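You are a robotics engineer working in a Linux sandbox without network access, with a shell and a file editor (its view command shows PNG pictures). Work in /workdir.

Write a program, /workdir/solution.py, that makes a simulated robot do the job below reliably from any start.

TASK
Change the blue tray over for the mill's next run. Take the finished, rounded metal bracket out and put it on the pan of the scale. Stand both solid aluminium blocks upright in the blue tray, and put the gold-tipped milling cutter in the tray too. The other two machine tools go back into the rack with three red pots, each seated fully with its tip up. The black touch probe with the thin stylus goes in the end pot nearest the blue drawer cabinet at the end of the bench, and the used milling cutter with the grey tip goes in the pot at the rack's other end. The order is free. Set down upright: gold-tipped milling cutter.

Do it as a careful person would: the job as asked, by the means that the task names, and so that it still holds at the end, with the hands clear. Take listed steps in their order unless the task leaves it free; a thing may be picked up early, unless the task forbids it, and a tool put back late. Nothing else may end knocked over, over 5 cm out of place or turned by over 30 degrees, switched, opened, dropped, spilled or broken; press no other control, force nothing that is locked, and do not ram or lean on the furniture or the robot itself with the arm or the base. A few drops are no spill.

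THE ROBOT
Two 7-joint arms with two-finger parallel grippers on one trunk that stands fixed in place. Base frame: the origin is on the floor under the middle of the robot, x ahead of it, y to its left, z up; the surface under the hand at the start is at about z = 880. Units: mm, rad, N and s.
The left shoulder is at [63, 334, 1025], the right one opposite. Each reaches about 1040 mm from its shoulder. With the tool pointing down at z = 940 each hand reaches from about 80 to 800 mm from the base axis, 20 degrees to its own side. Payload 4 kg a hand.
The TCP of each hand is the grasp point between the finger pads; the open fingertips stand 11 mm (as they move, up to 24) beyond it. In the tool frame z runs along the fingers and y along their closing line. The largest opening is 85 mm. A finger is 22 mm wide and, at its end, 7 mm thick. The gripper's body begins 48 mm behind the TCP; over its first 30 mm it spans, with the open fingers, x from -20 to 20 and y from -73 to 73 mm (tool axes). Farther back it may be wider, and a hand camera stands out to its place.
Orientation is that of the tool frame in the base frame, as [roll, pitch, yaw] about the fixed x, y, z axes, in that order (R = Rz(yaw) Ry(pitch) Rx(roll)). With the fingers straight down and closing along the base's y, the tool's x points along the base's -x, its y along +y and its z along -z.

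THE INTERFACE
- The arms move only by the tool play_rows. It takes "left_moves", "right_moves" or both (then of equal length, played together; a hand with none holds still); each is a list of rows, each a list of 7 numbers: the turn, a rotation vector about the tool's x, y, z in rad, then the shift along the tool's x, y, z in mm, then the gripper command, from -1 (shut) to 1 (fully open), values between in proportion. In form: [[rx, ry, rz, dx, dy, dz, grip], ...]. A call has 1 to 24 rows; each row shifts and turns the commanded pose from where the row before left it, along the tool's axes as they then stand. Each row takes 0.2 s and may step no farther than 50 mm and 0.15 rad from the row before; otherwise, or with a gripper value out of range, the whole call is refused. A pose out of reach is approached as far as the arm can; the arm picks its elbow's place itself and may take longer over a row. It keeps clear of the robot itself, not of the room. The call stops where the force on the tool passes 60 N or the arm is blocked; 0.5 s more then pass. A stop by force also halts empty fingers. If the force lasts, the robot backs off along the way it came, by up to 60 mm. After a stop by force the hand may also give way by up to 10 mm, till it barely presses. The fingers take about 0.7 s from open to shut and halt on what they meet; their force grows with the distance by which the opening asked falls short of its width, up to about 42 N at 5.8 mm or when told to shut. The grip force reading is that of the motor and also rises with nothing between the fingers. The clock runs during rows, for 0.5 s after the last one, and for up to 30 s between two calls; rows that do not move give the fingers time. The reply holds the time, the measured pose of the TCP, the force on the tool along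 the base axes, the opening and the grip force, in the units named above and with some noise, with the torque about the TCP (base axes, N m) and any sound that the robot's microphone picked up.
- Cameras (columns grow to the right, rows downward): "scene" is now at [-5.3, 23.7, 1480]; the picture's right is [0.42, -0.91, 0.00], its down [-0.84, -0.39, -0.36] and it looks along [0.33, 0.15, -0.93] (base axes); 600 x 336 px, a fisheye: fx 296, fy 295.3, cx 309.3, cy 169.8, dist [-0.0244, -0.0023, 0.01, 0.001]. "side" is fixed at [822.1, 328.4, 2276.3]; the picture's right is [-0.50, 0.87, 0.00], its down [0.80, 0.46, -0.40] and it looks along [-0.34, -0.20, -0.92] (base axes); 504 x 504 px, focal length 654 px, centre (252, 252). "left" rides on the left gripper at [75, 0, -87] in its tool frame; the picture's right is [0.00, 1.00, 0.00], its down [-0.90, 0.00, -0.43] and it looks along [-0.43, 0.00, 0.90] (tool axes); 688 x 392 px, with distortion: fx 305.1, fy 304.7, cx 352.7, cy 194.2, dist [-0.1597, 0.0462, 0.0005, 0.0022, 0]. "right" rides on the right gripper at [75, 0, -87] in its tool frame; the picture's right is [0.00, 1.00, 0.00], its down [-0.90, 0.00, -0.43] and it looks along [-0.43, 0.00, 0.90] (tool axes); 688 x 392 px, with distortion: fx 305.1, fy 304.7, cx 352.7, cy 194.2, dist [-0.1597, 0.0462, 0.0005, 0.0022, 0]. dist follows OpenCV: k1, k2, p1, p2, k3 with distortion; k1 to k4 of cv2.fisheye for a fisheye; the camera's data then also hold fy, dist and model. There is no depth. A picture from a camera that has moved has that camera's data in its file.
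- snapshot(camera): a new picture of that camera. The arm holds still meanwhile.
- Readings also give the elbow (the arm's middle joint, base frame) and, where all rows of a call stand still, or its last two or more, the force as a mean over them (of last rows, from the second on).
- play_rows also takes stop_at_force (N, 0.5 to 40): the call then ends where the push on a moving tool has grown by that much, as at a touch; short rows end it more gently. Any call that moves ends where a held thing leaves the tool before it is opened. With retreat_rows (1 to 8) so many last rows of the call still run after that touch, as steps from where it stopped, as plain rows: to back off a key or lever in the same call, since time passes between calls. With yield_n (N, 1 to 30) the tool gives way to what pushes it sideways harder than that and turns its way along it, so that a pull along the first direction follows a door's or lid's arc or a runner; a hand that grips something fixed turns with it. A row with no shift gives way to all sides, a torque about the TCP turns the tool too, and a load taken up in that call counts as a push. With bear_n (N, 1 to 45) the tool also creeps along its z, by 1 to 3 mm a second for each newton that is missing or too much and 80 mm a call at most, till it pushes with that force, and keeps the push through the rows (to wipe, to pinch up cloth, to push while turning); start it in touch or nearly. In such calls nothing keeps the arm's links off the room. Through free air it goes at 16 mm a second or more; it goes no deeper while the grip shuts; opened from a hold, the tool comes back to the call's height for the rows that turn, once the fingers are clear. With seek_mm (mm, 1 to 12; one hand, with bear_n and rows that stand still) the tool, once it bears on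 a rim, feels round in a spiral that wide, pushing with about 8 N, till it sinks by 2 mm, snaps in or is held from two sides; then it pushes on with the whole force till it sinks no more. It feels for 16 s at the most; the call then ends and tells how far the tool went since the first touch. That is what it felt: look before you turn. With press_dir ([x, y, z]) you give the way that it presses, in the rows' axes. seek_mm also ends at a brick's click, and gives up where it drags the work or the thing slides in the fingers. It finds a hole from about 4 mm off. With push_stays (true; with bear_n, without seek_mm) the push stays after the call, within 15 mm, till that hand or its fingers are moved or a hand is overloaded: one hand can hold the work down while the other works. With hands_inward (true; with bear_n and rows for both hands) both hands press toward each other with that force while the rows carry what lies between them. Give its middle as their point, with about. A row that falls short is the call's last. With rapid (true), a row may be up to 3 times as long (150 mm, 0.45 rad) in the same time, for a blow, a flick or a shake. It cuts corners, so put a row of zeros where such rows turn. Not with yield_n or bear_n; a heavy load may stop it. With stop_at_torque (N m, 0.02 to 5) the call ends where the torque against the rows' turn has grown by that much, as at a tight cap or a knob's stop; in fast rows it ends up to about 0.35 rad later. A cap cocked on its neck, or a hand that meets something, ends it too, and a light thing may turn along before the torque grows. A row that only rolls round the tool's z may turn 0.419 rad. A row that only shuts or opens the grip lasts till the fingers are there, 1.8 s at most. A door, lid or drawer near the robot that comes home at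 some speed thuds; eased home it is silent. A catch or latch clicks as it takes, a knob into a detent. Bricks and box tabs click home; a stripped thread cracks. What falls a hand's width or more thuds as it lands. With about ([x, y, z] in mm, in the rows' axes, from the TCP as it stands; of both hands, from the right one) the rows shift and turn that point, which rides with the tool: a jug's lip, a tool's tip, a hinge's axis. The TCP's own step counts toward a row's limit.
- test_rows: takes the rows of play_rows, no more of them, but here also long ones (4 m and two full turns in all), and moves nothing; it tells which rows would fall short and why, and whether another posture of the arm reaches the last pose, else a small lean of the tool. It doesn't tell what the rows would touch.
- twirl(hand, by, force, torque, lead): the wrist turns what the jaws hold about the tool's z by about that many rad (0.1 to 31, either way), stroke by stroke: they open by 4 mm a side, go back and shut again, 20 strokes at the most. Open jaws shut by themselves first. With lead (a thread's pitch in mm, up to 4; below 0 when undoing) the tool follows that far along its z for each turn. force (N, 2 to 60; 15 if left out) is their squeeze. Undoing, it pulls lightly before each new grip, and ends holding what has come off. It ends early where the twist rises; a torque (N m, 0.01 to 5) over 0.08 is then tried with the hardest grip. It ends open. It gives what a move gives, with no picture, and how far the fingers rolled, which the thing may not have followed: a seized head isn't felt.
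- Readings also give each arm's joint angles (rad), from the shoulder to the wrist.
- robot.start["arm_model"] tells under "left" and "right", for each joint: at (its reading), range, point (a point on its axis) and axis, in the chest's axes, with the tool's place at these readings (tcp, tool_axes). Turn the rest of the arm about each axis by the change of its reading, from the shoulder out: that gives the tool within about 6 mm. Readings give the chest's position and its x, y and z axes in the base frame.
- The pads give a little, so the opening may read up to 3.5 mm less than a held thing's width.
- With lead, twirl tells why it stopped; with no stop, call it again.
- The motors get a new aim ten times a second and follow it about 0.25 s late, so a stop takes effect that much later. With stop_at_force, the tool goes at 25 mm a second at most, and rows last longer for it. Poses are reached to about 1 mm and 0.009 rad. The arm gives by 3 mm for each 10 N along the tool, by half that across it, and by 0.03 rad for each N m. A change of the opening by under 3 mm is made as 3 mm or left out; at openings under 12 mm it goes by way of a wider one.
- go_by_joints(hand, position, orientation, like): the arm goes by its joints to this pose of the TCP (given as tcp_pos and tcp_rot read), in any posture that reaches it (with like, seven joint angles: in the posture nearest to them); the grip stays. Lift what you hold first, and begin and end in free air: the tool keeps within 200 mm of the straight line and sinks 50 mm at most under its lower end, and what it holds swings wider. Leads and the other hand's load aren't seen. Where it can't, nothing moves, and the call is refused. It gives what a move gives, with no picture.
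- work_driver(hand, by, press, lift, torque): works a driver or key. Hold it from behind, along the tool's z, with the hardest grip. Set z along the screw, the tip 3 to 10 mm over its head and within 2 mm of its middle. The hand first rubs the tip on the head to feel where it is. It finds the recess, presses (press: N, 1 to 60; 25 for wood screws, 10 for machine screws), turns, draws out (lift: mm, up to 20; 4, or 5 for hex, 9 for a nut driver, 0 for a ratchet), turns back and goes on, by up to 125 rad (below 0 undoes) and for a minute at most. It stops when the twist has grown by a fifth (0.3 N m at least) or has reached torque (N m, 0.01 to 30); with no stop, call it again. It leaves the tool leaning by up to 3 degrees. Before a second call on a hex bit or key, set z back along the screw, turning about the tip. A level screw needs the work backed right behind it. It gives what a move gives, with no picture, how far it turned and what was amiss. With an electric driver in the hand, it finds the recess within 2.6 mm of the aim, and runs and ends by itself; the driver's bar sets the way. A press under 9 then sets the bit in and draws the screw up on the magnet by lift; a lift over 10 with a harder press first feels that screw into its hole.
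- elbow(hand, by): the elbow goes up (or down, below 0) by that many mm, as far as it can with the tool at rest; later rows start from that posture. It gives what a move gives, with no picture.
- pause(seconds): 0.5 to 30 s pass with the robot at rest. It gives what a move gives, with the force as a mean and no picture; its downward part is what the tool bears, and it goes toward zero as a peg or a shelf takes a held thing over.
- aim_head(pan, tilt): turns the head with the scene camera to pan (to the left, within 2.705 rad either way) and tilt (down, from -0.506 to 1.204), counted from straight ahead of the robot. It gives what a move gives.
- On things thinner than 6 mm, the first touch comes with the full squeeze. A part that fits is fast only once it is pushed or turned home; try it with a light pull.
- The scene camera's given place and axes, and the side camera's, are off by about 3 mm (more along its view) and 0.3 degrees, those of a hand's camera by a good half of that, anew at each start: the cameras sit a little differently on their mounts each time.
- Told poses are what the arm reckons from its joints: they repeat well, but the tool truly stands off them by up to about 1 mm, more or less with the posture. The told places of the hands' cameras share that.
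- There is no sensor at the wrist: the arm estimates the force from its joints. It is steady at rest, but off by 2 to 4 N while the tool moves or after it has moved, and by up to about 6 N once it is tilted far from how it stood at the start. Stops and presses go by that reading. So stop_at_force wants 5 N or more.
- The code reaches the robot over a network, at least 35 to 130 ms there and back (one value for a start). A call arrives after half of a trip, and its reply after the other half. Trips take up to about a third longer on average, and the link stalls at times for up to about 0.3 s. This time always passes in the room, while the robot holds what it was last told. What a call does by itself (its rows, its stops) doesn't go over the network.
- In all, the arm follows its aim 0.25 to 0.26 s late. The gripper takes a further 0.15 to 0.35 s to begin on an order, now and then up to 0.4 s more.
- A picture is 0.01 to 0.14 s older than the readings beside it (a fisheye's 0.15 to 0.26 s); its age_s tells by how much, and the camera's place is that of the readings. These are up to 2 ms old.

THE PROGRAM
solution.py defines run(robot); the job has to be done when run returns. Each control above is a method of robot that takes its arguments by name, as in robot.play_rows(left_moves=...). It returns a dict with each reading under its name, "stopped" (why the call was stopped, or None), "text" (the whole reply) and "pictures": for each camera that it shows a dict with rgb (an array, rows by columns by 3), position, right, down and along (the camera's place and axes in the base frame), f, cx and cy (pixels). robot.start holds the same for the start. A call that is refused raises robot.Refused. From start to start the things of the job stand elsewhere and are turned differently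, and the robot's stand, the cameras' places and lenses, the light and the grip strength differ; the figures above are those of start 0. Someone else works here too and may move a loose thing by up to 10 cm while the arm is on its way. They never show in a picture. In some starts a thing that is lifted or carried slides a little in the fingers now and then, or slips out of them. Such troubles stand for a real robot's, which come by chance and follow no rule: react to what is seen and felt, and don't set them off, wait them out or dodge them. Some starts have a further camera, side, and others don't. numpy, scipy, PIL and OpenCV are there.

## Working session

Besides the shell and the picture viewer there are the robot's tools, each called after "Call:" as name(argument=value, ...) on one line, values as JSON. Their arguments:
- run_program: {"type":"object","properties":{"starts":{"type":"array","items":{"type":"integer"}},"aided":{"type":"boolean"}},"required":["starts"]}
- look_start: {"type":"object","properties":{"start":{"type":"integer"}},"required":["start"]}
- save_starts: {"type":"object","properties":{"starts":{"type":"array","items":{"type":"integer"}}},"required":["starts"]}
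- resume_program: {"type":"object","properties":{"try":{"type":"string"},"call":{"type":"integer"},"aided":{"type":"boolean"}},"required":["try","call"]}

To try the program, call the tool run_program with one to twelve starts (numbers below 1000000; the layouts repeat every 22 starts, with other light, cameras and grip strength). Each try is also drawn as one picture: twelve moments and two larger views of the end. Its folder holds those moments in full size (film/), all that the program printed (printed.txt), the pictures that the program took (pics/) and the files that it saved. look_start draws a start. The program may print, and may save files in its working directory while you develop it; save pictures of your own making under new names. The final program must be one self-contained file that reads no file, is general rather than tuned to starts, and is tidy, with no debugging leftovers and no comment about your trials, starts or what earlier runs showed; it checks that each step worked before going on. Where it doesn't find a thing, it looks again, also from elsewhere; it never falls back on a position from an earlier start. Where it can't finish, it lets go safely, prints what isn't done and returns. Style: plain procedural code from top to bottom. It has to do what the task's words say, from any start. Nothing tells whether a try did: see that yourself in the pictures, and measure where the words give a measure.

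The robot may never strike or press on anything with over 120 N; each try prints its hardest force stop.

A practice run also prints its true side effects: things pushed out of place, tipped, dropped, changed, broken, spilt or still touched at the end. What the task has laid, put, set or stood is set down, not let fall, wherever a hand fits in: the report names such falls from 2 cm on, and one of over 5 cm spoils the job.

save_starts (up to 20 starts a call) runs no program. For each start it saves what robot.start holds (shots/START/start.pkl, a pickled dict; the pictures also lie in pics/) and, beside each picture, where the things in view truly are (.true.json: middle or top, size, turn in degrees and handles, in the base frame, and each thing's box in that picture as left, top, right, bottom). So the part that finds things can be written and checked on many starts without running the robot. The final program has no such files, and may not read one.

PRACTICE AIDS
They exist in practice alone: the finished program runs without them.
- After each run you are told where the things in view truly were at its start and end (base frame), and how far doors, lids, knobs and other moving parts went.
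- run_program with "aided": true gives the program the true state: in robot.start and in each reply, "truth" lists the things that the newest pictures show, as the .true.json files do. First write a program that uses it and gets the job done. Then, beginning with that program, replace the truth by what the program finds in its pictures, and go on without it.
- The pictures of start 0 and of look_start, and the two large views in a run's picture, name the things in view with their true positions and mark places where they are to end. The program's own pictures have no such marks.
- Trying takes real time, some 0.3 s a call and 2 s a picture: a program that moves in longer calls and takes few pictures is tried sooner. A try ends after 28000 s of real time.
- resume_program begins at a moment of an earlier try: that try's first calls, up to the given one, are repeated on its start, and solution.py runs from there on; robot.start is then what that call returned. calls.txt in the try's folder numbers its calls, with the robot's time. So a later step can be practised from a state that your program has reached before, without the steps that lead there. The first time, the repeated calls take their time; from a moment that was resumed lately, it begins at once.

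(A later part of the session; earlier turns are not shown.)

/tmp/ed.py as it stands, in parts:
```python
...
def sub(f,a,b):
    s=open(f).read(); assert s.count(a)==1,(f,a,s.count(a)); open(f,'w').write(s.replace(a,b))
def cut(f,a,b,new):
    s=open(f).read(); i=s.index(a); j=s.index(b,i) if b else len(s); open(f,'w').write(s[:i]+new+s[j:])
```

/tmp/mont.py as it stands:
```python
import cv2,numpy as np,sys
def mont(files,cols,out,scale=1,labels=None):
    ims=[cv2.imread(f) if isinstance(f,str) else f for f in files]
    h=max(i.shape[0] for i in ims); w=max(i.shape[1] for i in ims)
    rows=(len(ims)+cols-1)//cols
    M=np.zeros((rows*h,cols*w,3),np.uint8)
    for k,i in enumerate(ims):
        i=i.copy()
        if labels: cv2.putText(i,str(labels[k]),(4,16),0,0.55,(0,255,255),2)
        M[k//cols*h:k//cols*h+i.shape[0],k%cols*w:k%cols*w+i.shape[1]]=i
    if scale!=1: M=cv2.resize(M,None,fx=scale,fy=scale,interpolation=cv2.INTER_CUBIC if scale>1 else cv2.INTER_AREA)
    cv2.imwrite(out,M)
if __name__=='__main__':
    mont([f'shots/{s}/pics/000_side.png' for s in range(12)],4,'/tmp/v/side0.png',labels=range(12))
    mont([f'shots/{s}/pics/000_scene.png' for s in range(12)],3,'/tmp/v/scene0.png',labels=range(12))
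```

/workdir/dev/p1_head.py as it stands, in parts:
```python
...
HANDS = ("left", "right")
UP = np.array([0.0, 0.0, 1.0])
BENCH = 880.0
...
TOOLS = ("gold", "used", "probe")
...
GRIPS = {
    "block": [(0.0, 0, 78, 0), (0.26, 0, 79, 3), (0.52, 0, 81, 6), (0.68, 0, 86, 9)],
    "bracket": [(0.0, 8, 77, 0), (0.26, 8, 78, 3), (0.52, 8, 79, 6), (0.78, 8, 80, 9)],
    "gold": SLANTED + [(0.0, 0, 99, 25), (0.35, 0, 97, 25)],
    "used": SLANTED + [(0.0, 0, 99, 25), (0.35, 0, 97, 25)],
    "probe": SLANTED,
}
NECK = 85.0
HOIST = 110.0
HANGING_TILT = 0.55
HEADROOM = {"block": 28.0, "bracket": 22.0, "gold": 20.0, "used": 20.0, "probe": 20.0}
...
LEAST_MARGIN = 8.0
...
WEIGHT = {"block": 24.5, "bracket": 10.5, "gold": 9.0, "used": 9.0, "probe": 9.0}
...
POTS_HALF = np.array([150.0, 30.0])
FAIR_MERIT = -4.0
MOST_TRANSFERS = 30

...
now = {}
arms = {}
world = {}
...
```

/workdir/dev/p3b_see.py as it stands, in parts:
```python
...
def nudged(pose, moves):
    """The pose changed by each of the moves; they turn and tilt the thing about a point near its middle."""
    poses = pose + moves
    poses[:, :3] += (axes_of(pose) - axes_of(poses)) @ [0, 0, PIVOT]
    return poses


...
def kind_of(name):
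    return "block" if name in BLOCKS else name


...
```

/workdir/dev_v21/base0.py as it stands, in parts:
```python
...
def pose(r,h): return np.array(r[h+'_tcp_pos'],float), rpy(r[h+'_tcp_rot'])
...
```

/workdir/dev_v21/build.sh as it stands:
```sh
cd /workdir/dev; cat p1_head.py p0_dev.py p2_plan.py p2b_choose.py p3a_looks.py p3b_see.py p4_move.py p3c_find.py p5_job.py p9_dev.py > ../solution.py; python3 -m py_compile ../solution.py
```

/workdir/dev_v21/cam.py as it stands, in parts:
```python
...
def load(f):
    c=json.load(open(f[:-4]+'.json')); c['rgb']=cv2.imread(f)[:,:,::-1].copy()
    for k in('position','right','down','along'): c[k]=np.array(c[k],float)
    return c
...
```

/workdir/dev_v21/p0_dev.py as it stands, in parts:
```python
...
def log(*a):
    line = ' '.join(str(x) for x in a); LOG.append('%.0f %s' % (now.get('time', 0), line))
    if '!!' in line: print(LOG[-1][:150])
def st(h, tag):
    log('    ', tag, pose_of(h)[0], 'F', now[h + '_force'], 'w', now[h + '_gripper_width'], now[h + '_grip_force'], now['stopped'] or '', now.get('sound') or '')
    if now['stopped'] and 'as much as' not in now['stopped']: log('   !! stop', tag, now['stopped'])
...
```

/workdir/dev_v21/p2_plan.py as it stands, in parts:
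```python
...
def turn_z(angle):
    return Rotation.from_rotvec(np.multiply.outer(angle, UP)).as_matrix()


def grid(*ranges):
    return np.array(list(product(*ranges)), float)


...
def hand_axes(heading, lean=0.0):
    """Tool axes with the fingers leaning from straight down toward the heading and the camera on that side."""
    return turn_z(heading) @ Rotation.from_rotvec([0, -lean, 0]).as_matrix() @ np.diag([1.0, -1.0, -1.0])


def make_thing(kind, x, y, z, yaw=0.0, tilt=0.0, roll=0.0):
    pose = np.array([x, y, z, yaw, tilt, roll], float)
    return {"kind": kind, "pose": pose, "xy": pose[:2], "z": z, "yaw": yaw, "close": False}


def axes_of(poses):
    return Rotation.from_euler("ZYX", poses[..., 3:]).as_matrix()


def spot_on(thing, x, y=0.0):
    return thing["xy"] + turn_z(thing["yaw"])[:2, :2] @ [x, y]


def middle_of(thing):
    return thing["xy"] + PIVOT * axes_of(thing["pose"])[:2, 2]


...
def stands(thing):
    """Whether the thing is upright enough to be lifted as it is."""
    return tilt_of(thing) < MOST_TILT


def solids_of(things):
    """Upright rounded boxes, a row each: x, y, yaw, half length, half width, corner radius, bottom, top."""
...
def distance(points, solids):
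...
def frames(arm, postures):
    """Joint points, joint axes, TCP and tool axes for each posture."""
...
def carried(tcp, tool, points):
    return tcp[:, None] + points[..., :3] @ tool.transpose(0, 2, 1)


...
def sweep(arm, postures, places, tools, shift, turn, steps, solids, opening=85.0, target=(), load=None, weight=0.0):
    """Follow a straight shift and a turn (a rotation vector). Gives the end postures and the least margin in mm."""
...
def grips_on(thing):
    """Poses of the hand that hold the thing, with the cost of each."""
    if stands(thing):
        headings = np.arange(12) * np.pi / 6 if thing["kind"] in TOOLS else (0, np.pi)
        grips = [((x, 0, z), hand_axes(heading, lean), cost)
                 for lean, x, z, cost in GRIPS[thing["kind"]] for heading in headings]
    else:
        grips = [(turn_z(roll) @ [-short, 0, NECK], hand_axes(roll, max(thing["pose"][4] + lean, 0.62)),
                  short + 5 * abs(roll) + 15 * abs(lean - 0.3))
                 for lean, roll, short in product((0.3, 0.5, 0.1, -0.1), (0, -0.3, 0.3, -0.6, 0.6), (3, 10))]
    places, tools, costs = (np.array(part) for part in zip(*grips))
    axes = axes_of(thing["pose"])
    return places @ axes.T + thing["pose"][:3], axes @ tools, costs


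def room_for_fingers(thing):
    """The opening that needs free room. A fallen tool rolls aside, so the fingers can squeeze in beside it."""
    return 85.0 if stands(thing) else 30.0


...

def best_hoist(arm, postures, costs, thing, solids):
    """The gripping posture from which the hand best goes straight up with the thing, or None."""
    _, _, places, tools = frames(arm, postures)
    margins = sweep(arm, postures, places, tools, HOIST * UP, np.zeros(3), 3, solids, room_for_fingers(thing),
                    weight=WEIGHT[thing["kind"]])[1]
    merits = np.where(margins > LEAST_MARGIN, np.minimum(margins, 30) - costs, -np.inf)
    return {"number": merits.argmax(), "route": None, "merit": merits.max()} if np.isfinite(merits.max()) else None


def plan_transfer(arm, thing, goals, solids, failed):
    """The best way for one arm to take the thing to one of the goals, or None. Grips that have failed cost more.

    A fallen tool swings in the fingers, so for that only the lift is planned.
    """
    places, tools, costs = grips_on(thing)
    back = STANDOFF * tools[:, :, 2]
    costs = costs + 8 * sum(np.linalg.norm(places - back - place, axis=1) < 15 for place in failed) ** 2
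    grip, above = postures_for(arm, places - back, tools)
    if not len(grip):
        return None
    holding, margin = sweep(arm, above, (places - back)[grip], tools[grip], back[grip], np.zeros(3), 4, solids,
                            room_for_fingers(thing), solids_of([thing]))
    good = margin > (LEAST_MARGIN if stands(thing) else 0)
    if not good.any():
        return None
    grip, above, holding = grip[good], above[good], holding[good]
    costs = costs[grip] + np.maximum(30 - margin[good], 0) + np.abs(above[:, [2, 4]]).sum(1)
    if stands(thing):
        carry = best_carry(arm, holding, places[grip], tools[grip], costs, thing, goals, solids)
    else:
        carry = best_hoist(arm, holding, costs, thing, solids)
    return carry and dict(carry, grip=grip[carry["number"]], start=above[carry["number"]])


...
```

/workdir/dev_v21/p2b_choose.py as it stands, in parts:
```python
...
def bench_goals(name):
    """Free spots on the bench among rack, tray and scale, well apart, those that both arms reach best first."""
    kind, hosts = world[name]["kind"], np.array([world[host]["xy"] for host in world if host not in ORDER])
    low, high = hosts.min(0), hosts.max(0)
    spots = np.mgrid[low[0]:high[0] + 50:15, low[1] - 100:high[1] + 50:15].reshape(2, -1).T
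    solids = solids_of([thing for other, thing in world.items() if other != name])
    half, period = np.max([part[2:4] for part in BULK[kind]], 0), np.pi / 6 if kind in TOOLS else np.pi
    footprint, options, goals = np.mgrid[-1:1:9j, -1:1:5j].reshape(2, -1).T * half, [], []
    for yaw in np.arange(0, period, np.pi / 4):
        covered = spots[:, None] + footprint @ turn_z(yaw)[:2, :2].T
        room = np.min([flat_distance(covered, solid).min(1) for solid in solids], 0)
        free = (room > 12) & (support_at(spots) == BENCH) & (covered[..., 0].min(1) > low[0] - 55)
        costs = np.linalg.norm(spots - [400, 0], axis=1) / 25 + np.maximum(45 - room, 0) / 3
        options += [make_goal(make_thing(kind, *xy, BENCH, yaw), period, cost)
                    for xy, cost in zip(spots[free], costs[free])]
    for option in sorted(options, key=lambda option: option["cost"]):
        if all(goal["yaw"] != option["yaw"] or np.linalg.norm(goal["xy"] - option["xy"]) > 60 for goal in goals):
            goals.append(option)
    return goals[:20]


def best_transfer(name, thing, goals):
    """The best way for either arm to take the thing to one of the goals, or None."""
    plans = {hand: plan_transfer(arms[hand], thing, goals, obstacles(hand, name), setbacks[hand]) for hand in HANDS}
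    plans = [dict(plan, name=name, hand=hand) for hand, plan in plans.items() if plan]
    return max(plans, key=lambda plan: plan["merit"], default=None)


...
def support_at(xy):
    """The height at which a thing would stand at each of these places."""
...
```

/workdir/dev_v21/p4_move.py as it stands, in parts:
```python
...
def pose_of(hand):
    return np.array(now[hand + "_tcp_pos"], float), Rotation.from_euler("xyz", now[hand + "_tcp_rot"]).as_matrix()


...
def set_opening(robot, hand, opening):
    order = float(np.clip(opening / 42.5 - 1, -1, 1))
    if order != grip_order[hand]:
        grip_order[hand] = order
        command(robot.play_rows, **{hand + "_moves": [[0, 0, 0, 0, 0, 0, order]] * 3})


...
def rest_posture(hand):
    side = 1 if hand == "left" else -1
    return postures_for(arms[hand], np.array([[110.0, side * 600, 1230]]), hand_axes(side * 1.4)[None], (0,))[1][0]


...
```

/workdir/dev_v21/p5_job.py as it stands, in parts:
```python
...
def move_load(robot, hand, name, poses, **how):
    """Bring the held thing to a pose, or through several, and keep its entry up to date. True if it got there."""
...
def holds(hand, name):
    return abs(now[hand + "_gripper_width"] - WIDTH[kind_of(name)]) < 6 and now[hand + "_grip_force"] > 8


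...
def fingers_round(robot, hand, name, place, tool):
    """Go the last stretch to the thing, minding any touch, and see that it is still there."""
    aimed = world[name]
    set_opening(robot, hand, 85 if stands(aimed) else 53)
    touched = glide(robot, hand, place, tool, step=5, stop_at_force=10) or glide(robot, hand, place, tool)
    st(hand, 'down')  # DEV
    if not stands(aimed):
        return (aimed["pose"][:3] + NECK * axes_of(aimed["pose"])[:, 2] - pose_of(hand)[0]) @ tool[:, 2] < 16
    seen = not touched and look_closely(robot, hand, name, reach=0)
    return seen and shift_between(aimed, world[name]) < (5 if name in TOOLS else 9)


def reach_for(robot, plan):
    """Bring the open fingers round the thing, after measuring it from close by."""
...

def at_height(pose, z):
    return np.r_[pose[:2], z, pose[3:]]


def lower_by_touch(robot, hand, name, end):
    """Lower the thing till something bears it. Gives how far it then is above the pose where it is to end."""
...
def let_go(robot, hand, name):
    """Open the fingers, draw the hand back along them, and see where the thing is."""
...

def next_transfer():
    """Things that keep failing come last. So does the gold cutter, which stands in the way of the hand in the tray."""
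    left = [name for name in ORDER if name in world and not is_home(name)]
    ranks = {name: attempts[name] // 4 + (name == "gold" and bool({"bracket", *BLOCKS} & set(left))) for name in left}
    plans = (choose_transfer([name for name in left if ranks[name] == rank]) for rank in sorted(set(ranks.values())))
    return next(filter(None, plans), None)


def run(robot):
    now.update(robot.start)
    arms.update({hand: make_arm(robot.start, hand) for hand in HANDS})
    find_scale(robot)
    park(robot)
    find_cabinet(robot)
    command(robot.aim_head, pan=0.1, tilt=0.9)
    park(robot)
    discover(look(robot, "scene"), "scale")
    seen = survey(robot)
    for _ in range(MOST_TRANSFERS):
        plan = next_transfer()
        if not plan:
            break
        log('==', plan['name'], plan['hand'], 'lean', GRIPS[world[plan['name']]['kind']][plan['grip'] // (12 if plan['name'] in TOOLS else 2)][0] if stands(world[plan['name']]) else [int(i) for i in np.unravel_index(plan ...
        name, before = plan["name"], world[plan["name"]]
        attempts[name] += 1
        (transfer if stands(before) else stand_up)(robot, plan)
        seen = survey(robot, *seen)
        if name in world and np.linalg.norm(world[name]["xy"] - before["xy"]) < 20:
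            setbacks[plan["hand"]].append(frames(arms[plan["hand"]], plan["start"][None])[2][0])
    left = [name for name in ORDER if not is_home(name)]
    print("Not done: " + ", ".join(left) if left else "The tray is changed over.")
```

```bash
cd /workdir; cat > /tmp/e2.py <<'E'
exec(open('/tmp/ed.py').read())
sub('p1_head.py','NECK = 85.0\n','NECK = 85.0\nSHANK = 12.0\n')
sub('p2_plan.py','''                 for lean, roll, short in product((0.3, 0.5, 0.1, -0.1), (0, -0.3, 0.3, -0.6, 0.6), (3, 10))]
''','''                 for lean, roll, short in product((0.3, 0.5, 0.1, -0.1), (0, -0.3, 0.3, -0.6, 0.6), (3, 10))]
        for lean, roll, flip in product((0.6, 0.15, -0.25), (0, -0.5, 0.5, -0.8, 0.8, -1.1, 1.1), (0, np.pi)):
            tool = hand_axes(roll, max(thing["pose"][4], np.pi / 2) + lean) @ turn_z(flip)
            grips.append((SHANK * UP - 8 * tool[:, 2], tool, 30 + 5 * abs(roll)))
''')
sub('p2_plan.py','''    """Poses of the hand that hold the thing, with the cost of each."""''','''    """Poses of the hand that hold the thing, with the cost of each. A fallen tool is held by its neck or shank."""''')
cut('p2_plan.py','def best_hoist','def plan_transfer','''def drags_of(thing, solids):
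    """Shifts over the bench that leave a fallen tool more in the open and within reach, and the gain of each."""
    shifts = grid(range(-120, 121, 30), range(-120, 121, 30), [0])
    spine = thing["pose"][:3] + np.outer(range(0, 141, 20), axes_of(thing["pose"])[:, 2])
    passed = spine + np.linspace(0, shifts, 6)[:, :, None]
    room = np.minimum(distance(passed * [1, 1, 0] + (BENCH + 5) * UP, solids), 90)
    worth = room[..., :6].mean(2) / 3 - np.linalg.norm(passed.mean(2)[..., :2] - HANDY, axis=2) / 25
    gains = worth[-1] - worth[0] - np.linalg.norm(shifts, axis=1) / 60
    gains[(room < np.minimum(room[0] - 3, 35)).any((0, 2))] = 0
    best = np.argsort(-gains)[:min(12, (gains > 1).sum())]
    return shifts[best], gains[best]


def best_pull(arm, postures, costs, thing, solids):
    """The gripping posture and shift that best hoist a fallen tool by its neck or drag it by its shank, or None."""
    _, _, places, tools = frames(arm, postures)
    by_neck = np.linalg.norm(places - thing["pose"][:3], axis=1) > NECK / 2
    shifts, gains = drags_of(thing, solids)
    shifts, gains = np.vstack([HOIST * UP, shifts]), np.r_[15, gains]
    number, way = np.nonzero(by_neck[:, None] == (shifts[:, 2] > 0))
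    if not len(number):
        return None
    margins = sweep(arm, postures[number], places[number], tools[number], shifts[way], np.zeros(3), 3, solids,
                    room_for_fingers(thing), weight=WEIGHT[thing["kind"]] * by_neck[number, None])[1]
    merits = np.where(margins > LEAST_MARGIN * by_neck[number], margins.clip(0, 15) + gains[way] - costs[number], -np.inf)
    best = merits.argmax()
    return {"number": number[best], "shift": shifts[way[best]], "merit": merits[best]} if merits[best] > -np.inf else None


''')
sub('p2_plan.py','best_hoist(arm, holding','best_pull(arm, holding')
sub('p2_plan.py','so for that only the lift is planned.','so for that only the first pull is planned.')
sub('p1_head.py','FAIR_MERIT = -4.0\n','HANDY = np.array([400.0, 0.0])\nFAIR_MERIT = -4.0\n')
sub('p2b_choose.py','spots - [400, 0]','spots - HANDY')
sub('p5_job.py','''(aimed["pose"][:3] + NECK * axes_of(aimed["pose"])[:, 2] - pose_of(hand)[0]) @ tool[:, 2] < 16''','''np.linalg.norm((pose_of(hand)[0] - aimed["pose"][:3]) @ axes_of(aimed["pose"])[:, :2]) < 16''')
sub('p5_job.py','''def next_transfer():''','''def drag_clear(robot, plan):
    """Take a fallen tool by its shank and draw it over the bench to where the hand can get at its neck."""
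    name, hand = plan["name"], plan["hand"]
    if not reach_for(robot, plan):
        return
    set_opening(robot, hand, 0)
    st(hand, 'shut')  # DEV
    if holds(hand, name):
        move_load(robot, hand, name, world[name]["pose"] + np.r_[plan["shift"], 0, 0, 0], step=5, stop_at_force=25)
    let_go(robot, hand, name)


def next_transfer():''')
sub('p5_job.py','(transfer if stands(before) else stand_up)(robot, plan)','(transfer if stands(before) else stand_up if plan["shift"][2] else drag_clear)(robot, plan)')
s=open('p5_job.py').read()
import re
i=s.index("        log('==', plan['name']"); j=s.index('\n',i)
s=s[:i]+"        log_plan(plan)  # DEV"+s[j:]
open('p5_job.py','w').write(s)
open('p0_dev.py','a').write('''def log_plan(plan):
    t = world[plan['name']]
    if stands(t): log('==', plan['name'], plan['hand'], 'lean', GRIPS[t['kind']][plan['grip'] // (12 if plan['name'] in TOOLS else 2)][0], np.r_[plan['route'][11, :3], plan['route'][-1, :4]].round(1), 'merit %.0f' % plan['merit'])
    else: log('==', plan['name'], plan['hand'], 'neck' if plan['grip'] < 40 else 'shank', [int(i) for i in (np.unravel_index(plan['grip'], (4, 5, 2)) if plan['grip'] < 40 else np.unravel_index(plan['grip'] - 40, (3, 7, 2)))], plan['shift'], 'merit %.0f' % plan['merit'])
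''')
E
python3 /tmp/e2.py; sh dev/build.sh; cat /tmp/pl.py | head -60; cat dev/layouts.py
```

```text
import sys; sys.path.insert(0,'/tmp')
from dd import *
import json,time
exec(open('/workdir/dev/p5_job.py').read())
exec(os.environ.get('X','')) if (os:=__import__('os')) else 0
def layout(n):
    tr={}
    for f in glob.glob(f'/workdir/shots/{n}/pics/*.true.json'):
        j=json.load(open(f)); j=j if isinstance(j,list) else j['things']
        for t in j: tr[(t['name'],tuple(np.round(t.get('centre',t.get('top')))))]=t
    return list(tr.values())
def start_world(n):
    d=[d for r in sorted(glob.glob('/workdir/runs/01[49]_*')) if int(r.split('start')[1])%22==n for d in [data(r)]][0]
    return next(x['world'] for x in d if x['tag'].startswith('look_closely b') or x['tag'].startswith('look_closely f'))
if __name__=='__main__':
  W=pickle.load(open('/tmp/worlds.pkl','rb')) if os.path.exists('/tmp/worlds.pkl') else None
  if W is None:
    W={}
    for r in sorted(glob.glob('/workdir/runs/01[2469]_*')):
        n=int(r.split('start')[1])%22
        w=[x['world'] for x in data(r) if len(x['world'])==9]
        if w: W[n]=w[0]
    pickle.dump(W,open('/tmp/worlds.pkl','wb')); print(sorted(W))
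  out={}
  for n in sorted(W)[int(sys.argv[1])::2]:
    world.clear(); world.update(W[n]); line=''; t0=time.time(); out[n]=(dict(world),[])
    for h in HANDS: now[h+'_joint angles']=rest_posture(h)
    for _ in range(12):
        p=next_transfer()
        if not p: break
        r=p['route']; out[n][1].append((p['name'],r))
        line+=' %s%s%s %d m%d|'%(p['name'][:2],p['hand'][0],'*' if r[-1,2]==BENCH else '',r[1,2]-BENCH,p['merit'])
        world[p['name']]=make_thing(kind_of(p['name']),*r[-1])
    print(n,line,[k for k in ORDER if not is_home(k)] or '','%.0fs'%(time.time()-t0),flush=True)
  pickle.dump(out,open('/tmp/plans%s.pkl'%sys.argv[1],'wb'))
import sys; sys.path.insert(0,'/workdir/dev')
import numpy as np
from cam import truth
def world_of(tr):
    W={}; nb=0; pots={}
    for t in tr:
        n=t['name']; p=np.array(t.get('centre',t.get('top'))[:2],float); y=np.radians(t.get('yaw',0)); z=t.get('foot_top_z',[880])[0]
        def put(k,kind,yaw): W[k]=dict(kind=kind,xy=p,yaw=yaw,z=float(z))
        if n=='milled bracket': put('bracket','bracket',y-np.pi)
        elif n=='aluminium block': nb+=1; put(f'block{nb}','block',y)
        elif n=='parts scale pan': put('scale','scale',y-np.pi/2)
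        elif n=='parts tray': W['tray']=dict(kind='tray',xy=p,yaw=y,z=880.)
        elif n=='touch probe': put('probe','probe',0)
        elif n=='used milling cutter': put('used','used',0)
        elif n=='gold-tipped milling cutter': put('gold','gold',0)
        elif 'rack pot' in n: pots[n[0]]=p
    if len(pots)==2: W['rack']=dict(kind='rack',xy=(pots['l']+pots['r'])/2,yaw=np.pi/2,z=880.)
    if 'tray' not in W and 'bracket' in W: W['tray']=dict(kind='tray',xy=W['bracket']['xy'].copy(),yaw=np.radians(92),z=880.)
    return W
def layout(s): return world_of(truth(s%22))
```

```bash
cd /workdir; cat > /tmp/fp.py <<'E'
import sys; sys.path.insert(0,'/tmp')
from dd import *
import time,os
exec(open('/workdir/dev/p5_job.py').read()); exec(os.environ.get('X',''))
P={**pickle.load(open('/tmp/plans0.pkl','rb')),**pickle.load(open('/tmp/plans1.pkl','rb'))}
out=[]
for seed in range(int(sys.argv[1]),int(sys.argv[2]),2):
    rng=np.random.default_rng(seed); n=seed%22; W,steps=P[n]
    world.clear(); world.update(W)
    for h in HANDS: now[h+'_joint angles']=rest_posture(h)
    k=rng.choice([i for i,s in enumerate(steps) if s[0] in TOOLS])
    for nm,r in steps[:k]: world[nm]=make_thing(kind_of(nm),*r[-1])
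    name,r=steps[k]; S=solids_of([t for o,t in world.items() if o!=name])
    def lying(xy,yaw):
        t=make_thing(name,*xy,0,yaw,1.8); p=t['pose']; p[:3]=np.r_[xy,BENCH+30.7]-43*axes_of(p)[:,2]; return make_thing(name,*p)
    def gap(t):
        a=axes_of(t['pose'])[:,2]; z=np.array([0,32,43,54,75,95,120,142]); rr=np.array([22,31.5,31.5,31.5,21,20,10,5])
        return (distance(t['pose'][:3]+z[:,None]*a,S)-rr).min()
    for _ in range(1000):
        xy=r[0 if rng.uniform()<.7 else rng.integers(len(r)),:2]+rng.normal(size=2)*60; t=lying(xy,rng.uniform(-np.pi,np.pi))
        if gap(t)>0 and support_at(xy)==BENCH and xy[0]>170: break
    tip=t['pose'][:3]+142*axes_of(t['pose'])[:,2]; s=rng.choice([-1,1])*.02
    for i in range(int(rng.uniform(0,80))):
        yaw=t['yaw']+s; u=lying(tip[:2]-96.4*np.array([np.cos(yaw),np.sin(yaw)]),yaw)
        if gap(u)<0: break
        t=u
    world[name]=t; line=''; t0=time.time(); hist=[t]
    for _ in range(4):
        p=best_transfer(name,world[name],[])
        if not p: line+=' NONE'; break
        if p['shift'][2]: line+=' neck(%s m%d)'%(p['hand'][0],p['merit']); break
        line+=' drag(%s %s %s m%d)'%(p['hand'][0],[int(i) for i in np.unravel_index(p['grip']-40,(3,7,2))],p['shift'][:2].astype(int),p['merit'])
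        world[name]=make_thing(name,*(world[name]['pose']+np.r_[p['shift'],0,0,0])); hist.append(world[name])
    print(seed,name,middle_of(t).round(),'%.1f'%t['yaw'],'gap %d'%gap(t),line,'%.0fs'%(time.time()-t0),flush=True)
    out.append((seed,name,dict(world),hist,line))
pickle.dump(out,open('/tmp/fp%d.pkl'%(int(sys.argv[1])%2),'wb'))
E
export OMP_NUM_THREADS=1; (python3 /tmp/fp.py 0 100 > /tmp/fp0.txt 2>&1 &  python3 /tmp/fp.py 1 100 > /tmp/fp1.txt 2>&1; wait); cat /tmp/fp0.txt /tmp/fp1.txt | grep -c . ; cat /tmp/fp0.txt /tmp/fp1.txt | grep -E 'drag|NONE|Error|line'
```

```text
10
  File "/tmp/fp.py", line 5, in <module>
FileNotFoundError: [Errno 2] No such file or directory: '/tmp/plans0.pkl'
  File "/tmp/fp.py", line 5, in <module>
FileNotFoundError: [Errno 2] No such file or directory: '/tmp/plans0.pkl'
```

```bash
cd /workdir; ls /tmp/*.pkl; ls dev/*.pkl /workdir/*.pkl 2>/dev/null; export OMP_NUM_THREADS=1; (python3 /tmp/pl.py 0 > /tmp/pl0.txt 2>&1 &  python3 /tmp/pl.py 1 > /tmp/pl1.txt 2>&1; wait); cat /tmp/pl0.txt /tmp/pl1.txt | cut -c1-200
```

```text
/tmp/FF.pkl
/tmp/FN0.pkl
/tmp/FN1.pkl
/tmp/FP.pkl
/tmp/TP.pkl
/tmp/b2.pkl
/tmp/o0.pkl
/tmp/o1.pkl
/tmp/plans1.pkl
/tmp/plans30.pkl
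/tmp/worlds.pkl
Still running in the background as job /tmp/bash_jobs.1000/c71431013dec (pid 8642).
```

```bash
cd /workdir; cat /tmp/pl0.txt /tmp/pl1.txt | cut -c1-170; export OMP_NUM_THREADS=1; (python3 /tmp/fp.py 0 100 > /tmp/fp0.txt 2>&1 &  python3 /tmp/fp.py 1 100 > /tmp/fp1.txt 2>&1; wait); cat /tmp/fp0.txt /tmp/fp1.txt | grep -c . ; cat /tmp/fp0.txt /tmp/fp1.txt | grep -E 'drag|NONE|Error|line'
```

```text
0  brl 127 m23| fir 88 m13| sel 88 m11| usr 80 m18| prr 66 m15| gor 80 m2|  22s
2  brl 127 m13| fir 128 m11| sel 88 m7| usr 80 m20| prr 80 m16| gor 80 m2|  26s
4  usr 80 m8| prr 80 m2| brl 127 m-9| fil* 74 m-5| fir 128 m6| sel* 88 m-6| ser 88 m5| gor 80 m3|  93s
6  brl 127 m26| fir 88 m11| sel 88 m13| usl 80 m21| prr 66 m15| gor 80 m3|  34s
8  brl 178 m23| ser 128 m11| fil 132 m9| usr 80 m18| prr 80 m19| gor 86 m2|  26s
10  brl 127 m15| fir 88 m11| sel 88 m5| usr 80 m0| prl 124 m15| gor 80 m3|  32s
12  brl 127 m23| fir 88 m5| ser 88 m9| usr 80 m16| prr 80 m17| gor 80 m3|  25s
14  prr 80 m-3| usr 80 m-5| brr* 122 m-21| fir 128 m5| ser 88 m0| brl* 68 m4| brl 127 m16| gor 80 m2|  226s
16  brl 127 m26| fil 88 m-2| usl 80 m17| sel* 132 m-4| ser 132 m7| gol 80 m3| prl 166 m-14|  111s
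18  brl 127 m22| fil 88 m-1| ser 88 m6| usl 80 m20| prr 66 m19| gol 80 m3|  26s
20  brl 178 m26| fil 128 m0| ser 132 m7| usl 80 m21| prr 80 m17| gol 80 m2|  26s
1  brl 127 m26| fil 88 m4| ser 94 m11| usr 66 m18| prr 66 m11| gor 86 m2|  32s
3  brl 178 m26| fil 88 m5| sel 123 m6| usl 80 m20| prr 80 m16| gor 80 m3|  26s
5  brl 178 m15| fir 88 m11| sel 88 m6| usl 124 m19| prr 66 m18| gor 80 m2|  22s
7  brl 178 m26| fil 88 m5| sel 88 m11| usl 80 m16| prl 80 m15| gol 80 m2|  24s
9  brl 178 m13| ser 88 m13| usl 80 m21| prr 80 m19| fil* 132 m-5| fir 88 m13| gor 80 m3|  44s
11  brl 127 m26| fir 88 m1| sel 132 m10| usr 66 m18| prr 80 m7| gor 80 m3|  42s
13  brr 127 m9| fir 88 m12| ser 88 m9| usr 66 m19| prr 80 m7| gor 80 m2|  26s
15  brl 127 m23| fir 88 m7| ser 88 m11| usr 80 m19| prr 80 m19| gor 80 m3|  22s
17  brl 178 m6| fir 88 m12| ser 88 m11| usr 124 m13| prl 66 m16| gor 80 m2|  27s
19  brl 127 m26| fir 88 m7| sel 88 m6| usr 80 m17| prr 66 m15| gor 80 m3|  36s
21  brr 127 m4| fir 88 m-3| usr 80 m18| prr 80 m14| sel* 74 m0| ser 88 m11| gor 80 m2|  42s
100
14 probe [894. -81.] 0.7 gap 16  drag(r [0, 0, 0] [  0 120] m-26) NONE 0s
34 used [986.  82.] -1.5 gap 251  drag(l [1, 6, 1] [-90   0] m-36) drag(l [2, 4, 0] [-120  -90] m-28) neck(l m-7) 1s
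36 used [ 863. -124.] 0.3 gap 0  NONE 0s
48 used [836.  91.] -0.2 gap 0  NONE 0s
54 used [913.  36.] -3.3 gap 140  NONE 0s
58 used [1007. -210.] 1.0 gap 167  drag(r [0, 3, 0] [-60  60] m-29) NONE 0s
72 gold [ 345. -242.] -1.2 gap 0  NONE 0s
92 probe [691. 111.] 2.5 gap 26  drag(l [2, 0, 1] [30  0] m-12) neck(l m0) 0s
21 used [ 801. -126.] 3.9 gap 1  NONE 0s
33 gold [329. -84.] -1.2 gap 0  NONE 0s
35 used [815. -87.] -2.5 gap 75  NONE 0s
57 used [873. -67.] -0.4 gap 61  NONE 0s
61 probe [841.  16.] 1.4 gap 115  drag(r [1, 1, 0] [-90  30] m-23) neck(r m-7) 1s
65 used [ 894. -336.] -1.4 gap 153  drag(r [1, 2, 0] [-60  90] m-23) neck(r m-8) 1s
69 used [928. -83.] 1.2 gap 292  drag(r [0, 1, 1] [-120   30] m-24) neck(r m-8) 1s
87 probe [921.  36.] 2.9 gap 71  NONE 0s
```

```bash
cd /workdir; cat > /tmp/e3.py <<'E'
exec(open('/tmp/ed.py').read())
cut('p2_plan.py','''        for lean, roll, flip in product((0.6, 0.15''','''    places, tools, costs = (np.array(part)''','''        for (z, lean), roll, flip in product(DRAG_GRIPS, (0, -0.5, 0.5, -0.8, 0.8, -1.1, 1.1), (0, np.pi)):
            tool = hand_axes(roll, max(thing["pose"][4], np.pi / 2) + lean) @ turn_z(flip)
            grips.append((z * UP - 8 * tool[:, 2], tool, 10 + 5 * abs(roll)))
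''')
sub('p1_head.py','SHANK = 12.0\n','DRAG_GRIPS = [*product([12.0], (0.95, 0.6, 0.15, -0.25)), *product([NECK], (-0.45, -0.8, -1.1))]\n')
sub('p2_plan.py','''    by_neck = np.linalg.norm(places - thing["pose"][:3], axis=1) > NECK / 2
''','''    at_neck = np.linalg.norm(places - thing["pose"][:3], axis=1) > NECK / 2
    may_swing = at_neck & (tools[..., 2] @ turn_z(thing["yaw"])[:, 0] > -0.25)
''')
cut('p2_plan.py','    shifts, gains = np.vstack([HOIST','    best = merits.argmax()','''    shifts, gains = np.vstack([HOIST * UP, shifts]), np.r_[40, gains]
    number, way = np.nonzero(may_swing[:, None] | (shifts[:, 2] == 0))
    if not len(number):
        return None
    margins = sweep(arm, postures[number], places[number], tools[number], shifts[way], np.zeros(3), 3, solids,
                    room_for_fingers(thing), weight=WEIGHT[thing["kind"]] * (way[:, None] == 0))[1]
    merits = np.where(margins > LEAST_MARGIN * (way == 0), margins.clip(0, 15) + gains[way] - costs[number], -np.inf)
''')
sub('p2_plan.py','best hoist a fallen tool by its neck or drag it by its shank, or None.','best hoist a fallen tool, or else drag it clear, or None.')
sub('p0_dev.py','(3, 7, 2)','(7, 7, 2)')
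E
python3 /tmp/e3.py; sed -i 's/\[int(i) for i in np.unravel_index(p\[.grip.\]-40,(3,7,2))\]/[int(i) for i in np.unravel_index(p["grip"]-40,(7,7,2))] if p["grip"]>=40 else "n"/' /tmp/fp.py
cat > /tmp/fpp.py <<'E'
import sys; sys.path.insert(0,'/tmp')
from dd import *
out=[o for i in (0,1) for o in pickle.load(open('/tmp/fp%d.pkl'%i,'rb')) if 'NONE' in o[4] or 'neck' not in o[4]]
ims=[]
for seed,name,W,hist,line in out[:20]:
    im=np.full((300,330,3),255,np.uint8); f=lambda p:(int(165-p[1]*.3),int(330-p[0]*.3))
    for o,t in list(W.items())+[(name,h) for h in hist]:
        for s in solids_of([t]):
            c=np.array([f(s[:2]+turn_z(s[2])[:2,:2]@(np.array(u)*s[3:5])) for u in((1,1),(1,-1),(-1,-1),(-1,1))])
            cv2.polylines(im,[c],True,(0,0,255) if o==name else (90,90,90))
    cv2.putText(im,'%d %s'%(seed,name),(3,14),0,.5,(0,0,0)); cv2.rectangle(im,(0,0),(329,299),0); ims.append(im)
while len(ims)%4: ims.append(ims[0]*0)
cv2.imwrite('/tmp/v/a.png',np.vstack([np.hstack(ims[i:i+4]) for i in range(0,len(ims),4)]))
E
export OMP_NUM_THREADS=1; (python3 /tmp/fp.py 0 200 > /tmp/fp0.txt 2>&1 &  python3 /tmp/fp.py 1 200 > /tmp/fp1.txt 2>&1; wait); cat /tmp/fp0.txt /tmp/fp1.txt | grep -c . ; cat /tmp/fp0.txt /tmp/fp1.txt | grep -E 'drag|NONE|Error|line'; python3 /tmp/fpp.py
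```

```text
200
14 probe [894. -81.] 0.7 gap 16  drag(r [1, 0, 0] [  0 120] m-6) NONE 0s
34 used [986.  82.] -1.5 gap 251  drag(l [2, 6, 1] [-90   0] m-16) drag(l [3, 4, 0] [-120  -90] m-8) neck(l m17) 1s
36 used [ 863. -124.] 0.3 gap 0  drag(r n [30  0] m-31) drag(r [1, 0, 0] [30 30] m-11) NONE 1s
48 used [836.  91.] -0.2 gap 0  drag(l n [  0 -30] m-18) drag(l n [30  0] m-28) NONE 1s
54 used [913.  36.] -3.3 gap 140  drag(l [5, 0, 1] [-120  -30] m-13) NONE 1s
58 used [1007. -210.] 1.0 gap 167  drag(r [1, 3, 0] [-60  60] m-9) NONE 0s
72 gold [ 345. -242.] -1.2 gap 0  NONE 0s
92 probe [691. 111.] 2.5 gap 26  drag(l [3, 0, 1] [30  0] m7) neck(l m24) 1s
102 used [ 937. -179.] 0.4 gap 73  NONE 0s
112 used [ 767. -126.] 3.2 gap 27  NONE 0s
114 used [ 972. -166.] 1.3 gap 164  drag(r [2, 3, 0] [-60 120] m-8) NONE 0s
120 used [927. -74.] 1.4 gap 248  drag(r [2, 3, 0] [-120   30] m-6) neck(r m16) 1s
126 used [713.  59.] -3.7 gap 18  NONE 0s
148 used [924. -57.] 0.8 gap 217  drag(l [2, 3, 1] [-120  -30] m-6) neck(r m17) 1s
168 used [ 892. -165.] 0.1 gap 24  drag(r [1, 0, 0] [30 30] m-7) NONE 1s
170 probe [628. 138.] -3.3 gap 0  drag(l [3, 0, 1] [-60  60] m17) neck(l m27) 1s
178 probe [660.  32.] -0.6 gap 0  drag(l [2, 0, 0] [ 0 60] m16) neck(l m29) 2s
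180 used [864.  79.] 2.6 gap 50  NONE 0s
186 used [1061.   66.] 2.2 gap 272  NONE 0s
190 probe [782. -16.] -3.7 gap 0  drag(r [5, 0, 1] [ 0 60] m-3) NONE 1s
21 used [ 801. -126.] 3.9 gap 1  drag(r [4, 0, 1] [  0 -60] m-7) neck(r m12) 1s
33 gold [329. -84.] -1.2 gap 0  NONE 0s
35 used [815. -87.] -2.5 gap 75  NONE 0s
57 used [873. -67.] -0.4 gap 61  NONE 0s
61 probe [841.  16.] 1.4 gap 115  drag(r [2, 1, 0] [-90  30] m-3) neck(r m17) 1s
65 used [ 894. -336.] -1.4 gap 153  drag(r [2, 2, 0] [-60  90] m-3) neck(r m16) 1s
69 used [928. -83.] 1.2 gap 292  drag(r [1, 1, 1] [-120   30] m-4) neck(r m16) 2s
87 probe [921.  36.] 2.9 gap 71  drag(r [5, 1, 1] [-120  -30] m-30) drag(r [3, 3, 1] [-60   0] m-9) neck(r m12) 1s
109 probe [888. -93.] 1.8 gap 146  drag(r [2, 3, 1] [-60  30] m-8) neck(r m11) 1s
173 gold [ 328. -107.] -1.3 gap 0  NONE 0s
179 gold [344. -58.] -1.3 gap 1  NONE 1s
```

View /tmp/v/a.png

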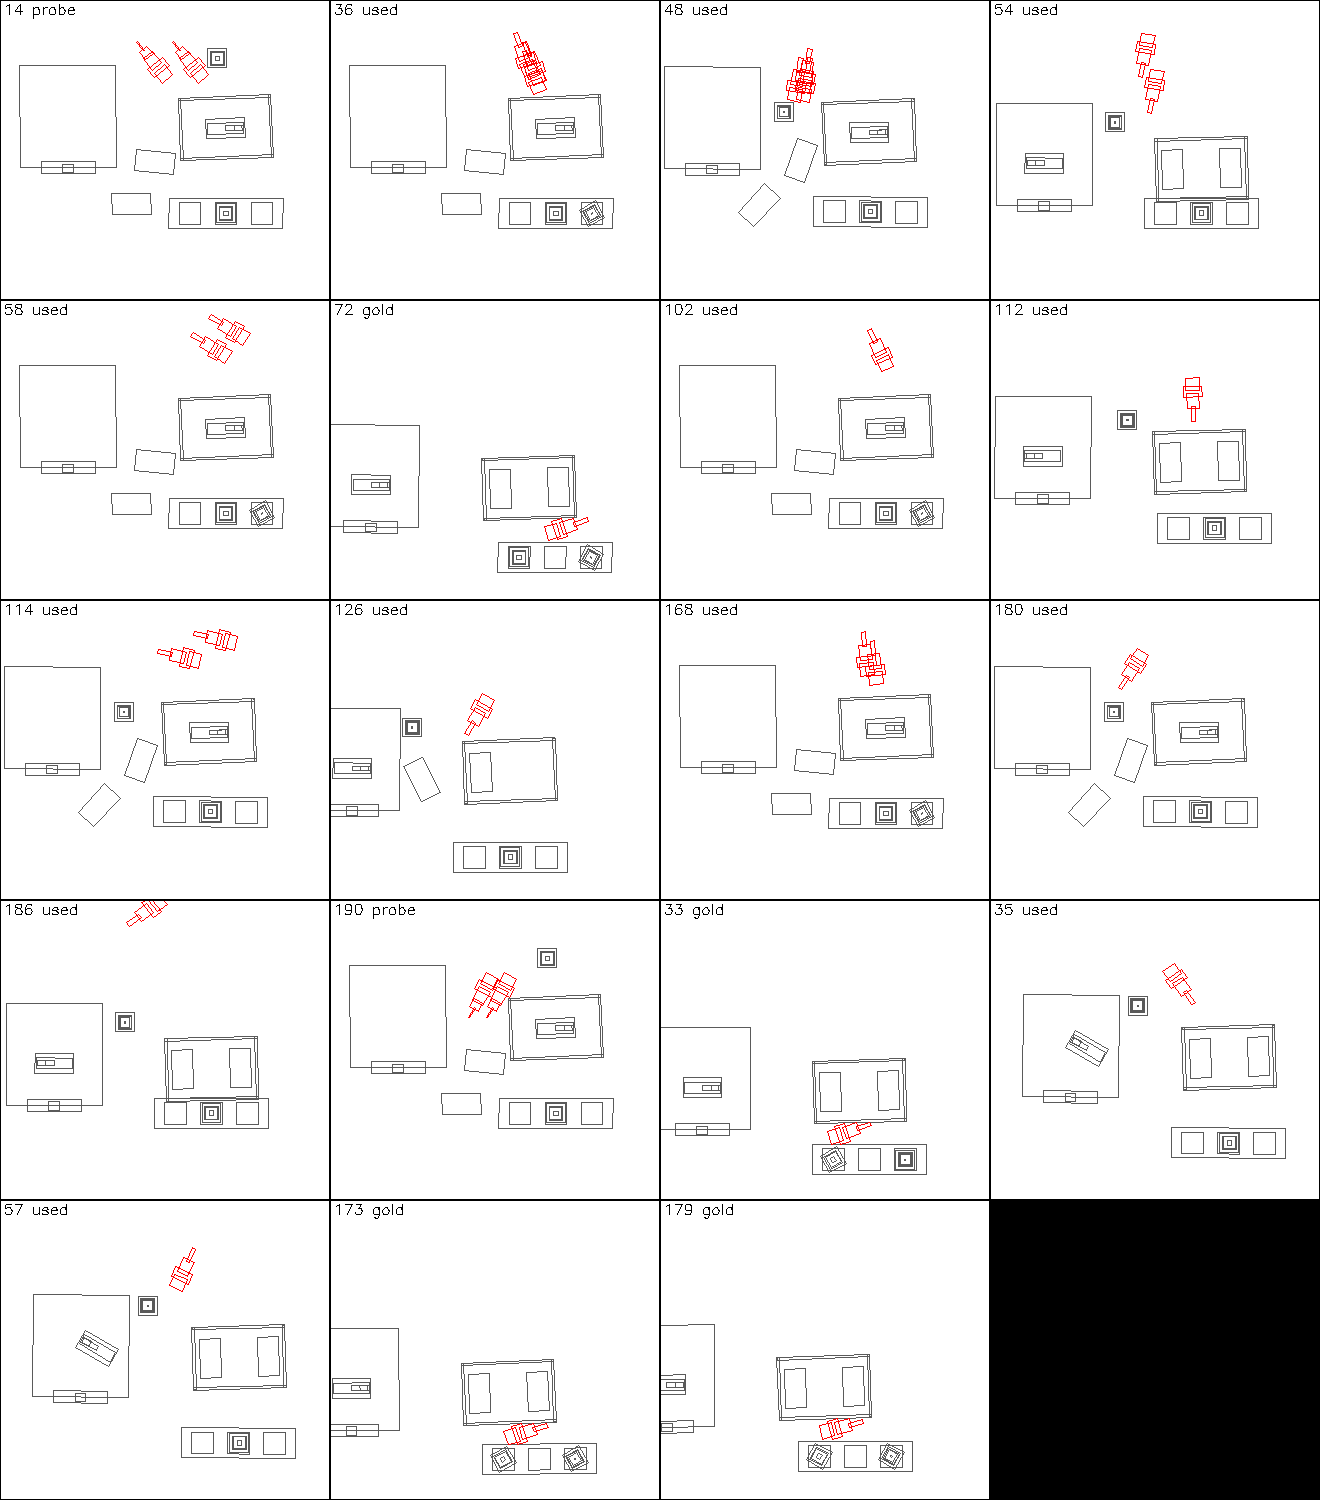

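```bash
cd /workdir; cat > /tmp/e4.py <<'E'
exec(open('/tmp/ed.py').read())
cut('p2_plan.py','def drags_of','def plan_transfer','''def drags_of(thing, solids):
    """Poses that a fallen tool can be dragged to where its neck is easier to get at, and the gain of each."""
    moves = grid(range(-120, 121, 30), range(-120, 121, 30), [0], np.arange(-3, 4) * 0.4, [0], [0])
    poses = nudged(thing["pose"], np.linspace(0, moves, 6).reshape(-1, 6))
    spines = poses[:, None, :3] + np.arange(0, 141, 20)[:, None] * axes_of(poses)[:, None, :, 2]
    room = np.minimum(distance(spines * [1, 1, 0] + (BENCH + 5) * UP, solids), 90).reshape(6, len(moves), -1)
    wrists = carried(spines[:, 4], turn_z(poses[:, 3]), grid((0, -110), (-110, 110), [265]))
    span = np.min([np.linalg.norm(wrists - arm["shoulder"], axis=2) for arm in arms.values()], (0, 2))
    worth = room[..., :6].mean(2) / 3 - np.abs(span - 500).clip(100).reshape(6, -1) / 8
    gains = worth[-1] - worth[0] - np.linalg.norm(moves[:, :2], axis=1) / 60 - np.abs(moves[:, 3])
    gains[(room < np.minimum(room[0] - 3, SPINE_RADII)).any((0, 2))] = 0
    best = np.argsort(-gains)[:min(120, (gains > 2).sum()):4]
    return poses[-len(moves):][best], gains[best]


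def best_pull(arm, postures, costs, thing, solids):
    """The gripping posture from which a fallen tool is best hoisted or else dragged, and where to, or None."""
    (_, _, places, tools), pose = frames(arm, postures), thing["pose"]
    may_swing = (np.linalg.norm(places - pose[:3], axis=1) > NECK / 2) & (tools[..., 2] @ turn_z(pose[3])[:, 0] > -0.25)
    ends, gains = drags_of(thing, solids)
    ends, gains = np.vstack([at_height(pose, pose[2] + HOIST), ends]), np.r_[50, gains]
    number, way = np.nonzero(may_swing[:, None] | (np.arange(len(ends)) > 0))
    if not len(number):
        return None
    turns = ends[way, 3] - pose[3]
    shifts = ends[way, :3] + np.einsum("nij,nj->ni", turn_z(turns), places[number] - pose[:3]) - places[number]
    margins = sweep(arm, postures[number], places[number], tools[number], shifts, np.outer(turns, UP), 3, solids,
                    room_for_fingers(thing), weight=WEIGHT[thing["kind"]] * (way[:, None] == 0))[1]
    merits = np.where(margins > LEAST_MARGIN * (way == 0), margins.clip(0, 15) + gains[way] - costs[number], -np.inf)
    best = merits.argmax()
    plan = {"number": number[best], "route": np.array([pose, ends[way[best]]]), "merit": merits[best]}
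    return plan if np.isfinite(plan["merit"]) else None


''')
sub('p1_head.py','HOIST = 110.0\n','SPINE_RADII = np.array([25, 30, 35, 30, 25, 22, 15, 10])\nHOIST = 110.0\n')
sub('p1_head.py','HANDY = np.array([400.0, 0.0])\n','')
sub('p2b_choose.py','spots - HANDY','spots - [400, 0]')
sub('p5_job.py','''def at_height(pose, z):
    return np.r_[pose[:2], z, pose[3:]]


''','')
sub('p2_plan.py','def spot_on','''def at_height(pose, z):
    return np.r_[pose[:2], z, pose[3:]]


def spot_on''')
sub('p5_job.py','''move_load(robot, hand, name, world[name]["pose"] + np.r_[plan["shift"], 0, 0, 0], step=5, stop_at_force=25)''','''move_load(robot, hand, name, world[name]["pose"] + plan["route"][1] - plan["route"][0], step=5, stop_at_force=25)''')
sub('p5_job.py','stand_up if plan["shift"][2] else','stand_up if plan["route"][1, 2] > before["z"] + 50 else')
sub('p0_dev.py',"plan['shift'],","(plan['route'][1] - plan['route'][0])[:4].round(1),")
E
python3 /tmp/e4.py; python3 - <<'E'
s=open('/tmp/fp.py').read()
s=s.replace("if p['shift'][2]:","p['shift']=p['route'][1]-p['route'][0]\n        if p['shift'][2]>50:").replace("p['shift'][:2].astype(int)","p['shift'][[0,1,3]].round(1)").replace("*(world[name]['pose']+np.r_[p['shift'],0,0,0])","*p['route'][1]")
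open('/tmp/fp.py','w').write(s)
E
export OMP_NUM_THREADS=1; (python3 /tmp/fp.py 0 200 > /tmp/fp0.txt 2>&1 &  python3 /tmp/fp.py 1 200 > /tmp/fp1.txt 2>&1; wait); cat /tmp/fp0.txt /tmp/fp1.txt | grep -c . ; cat /tmp/fp0.txt /tmp/fp1.txt | grep -E 'drag|NONE|Error|line' | tr -s ' '; python3 /tmp/fpp.py
```

```text
200
14 probe [894. -81.] 0.7 gap 16 drag(r [1, 0, 0] [-72.8 143.9 -0.4] m-4) neck(l m20) 1s
34 used [986. 82.] -1.5 gap 251 drag(l [2, 6, 1] [-90. 0. 0.] m-8) drag(l [3, 4, 0] [-107.3 95.9 0.8] m-3) neck(l m28) 2s
36 used [ 863. -124.] 0.3 gap 0 drag(r n [ 14.2 -113.1 0.4] m-14) drag(r n [ 52. -45.8 0.4] m-34) neck(r m13) 1s
48 used [836. 91.] -0.2 gap 0 drag(l n [58.3 14.9 -0.8] m-21) NONE 1s
54 used [913. 36.] -3.3 gap 140 drag(l [5, 0, 1] [-131.6 81.8 0.8] m2) drag(r [5, 0, 1] [-49.8 -11.5 0.4] m-13) neck(l m23) 2s
58 used [1007. -210.] 1.0 gap 167 drag(r [1, 3, 0] [-60. 90. 0.] m-7) drag(r [1, 1, 0] [-34.7 -69.6 0.4] m-14) NONE 1s
72 gold [ 345. -242.] -1.2 gap 0 NONE 1s
92 probe [691. 111.] 2.5 gap 26 drag(l [3, 0, 1] [-20. 11.7 -0.4] m10) NONE 1s
102 used [ 937. -179.] 0.4 gap 73 drag(r [1, 0, 0] [-14.2 -52. 0.4] m2) NONE 1s
112 used [ 767. -126.] 3.2 gap 27 drag(r [3, 1, 1] [ 11. -49.6 -0.8] m-7) neck(r m26) 1s
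114 used [ 972. -166.] 1.3 gap 164 drag(r [2, 3, 0] [-60. -90. 0.] m-4) drag(r [2, 1, 0] [-84.5 -48.5 -0.4] m0) neck(r m17) 1s
120 used [927. -74.] 1.4 gap 248 drag(r [2, 3, 0] [-145.1 -109.9 -0.4] m6) neck(r m31) 2s
126 used [713. 59.] -3.7 gap 18 drag(l [3, 1, 1] [ -12.5 -151.9 -0.8] m-1) neck(r m27) 1s
148 used [924. -57.] 0.8 gap 217 drag(l [2, 3, 1] [-97.4 -75. 0.4] m5) neck(r m25) 2s
168 used [ 892. -165.] 0.1 gap 24 drag(r [1, 0, 0] [15.6 -9.3 -0.8] m-2) neck(r m18) 1s
178 probe [660. 32.] -0.6 gap 0 drag(l [2, 0, 0] [19.4 35.1 0.4] m18) neck(l m39) 2s
180 used [864. 79.] 2.6 gap 50 drag(l [4, 0, 1] [-48.7 -19.6 -0.4] m-14) NONE 1s
186 used [1061. 66.] 2.2 gap 272 NONE 0s
190 probe [782. -16.] -3.7 gap 0 drag(l [4, 0, 1] [-66.7 166.7 1.2] m-4) neck(l m28) 1s
21 used [ 801. -126.] 3.9 gap 1 drag(r [4, 0, 1] [ -22.1 -104.3 0.4] m1) neck(r m27) 1s
33 gold [329. -84.] -1.2 gap 0 NONE 1s
35 used [815. -87.] -2.5 gap 75 drag(r [4, 0, 1] [-104.9 -91.7 0.8] m-3) neck(r m32) 1s
57 used [873. -67.] -0.4 gap 61 drag(r [2, 2, 0] [ -60. -120. 0.] m1) neck(r m33) 2s
61 probe [841. 16.] 1.4 gap 115 drag(r [2, 1, 0] [-163.4 90.5 -0.8] m5) neck(l m36) 3s
65 used [ 894. -336.] -1.4 gap 153 drag(r [2, 2, 1] [-63. -32.1 -0.4] m2) neck(r m27) 2s
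69 used [928. -83.] 1.2 gap 292 drag(r [2, 3, 1] [-120. -120. 0.] m5) neck(r m30) 2s
87 probe [921. 36.] 2.9 gap 71 drag(r [5, 1, 1] [-130.8 -54.8 -0.4] m-17) neck(r m19) 2s
109 probe [888. -93.] 1.8 gap 146 drag(r [2, 3, 1] [-95.7 42. 0.4] m0) neck(r m25) 2s
173 gold [ 328. -107.] -1.3 gap 0 NONE 1s
179 gold [344. -58.] -1.3 gap 1 drag(l [3, 0, 0] [ 0. 30. 0.] m-28) NONE 1s
```

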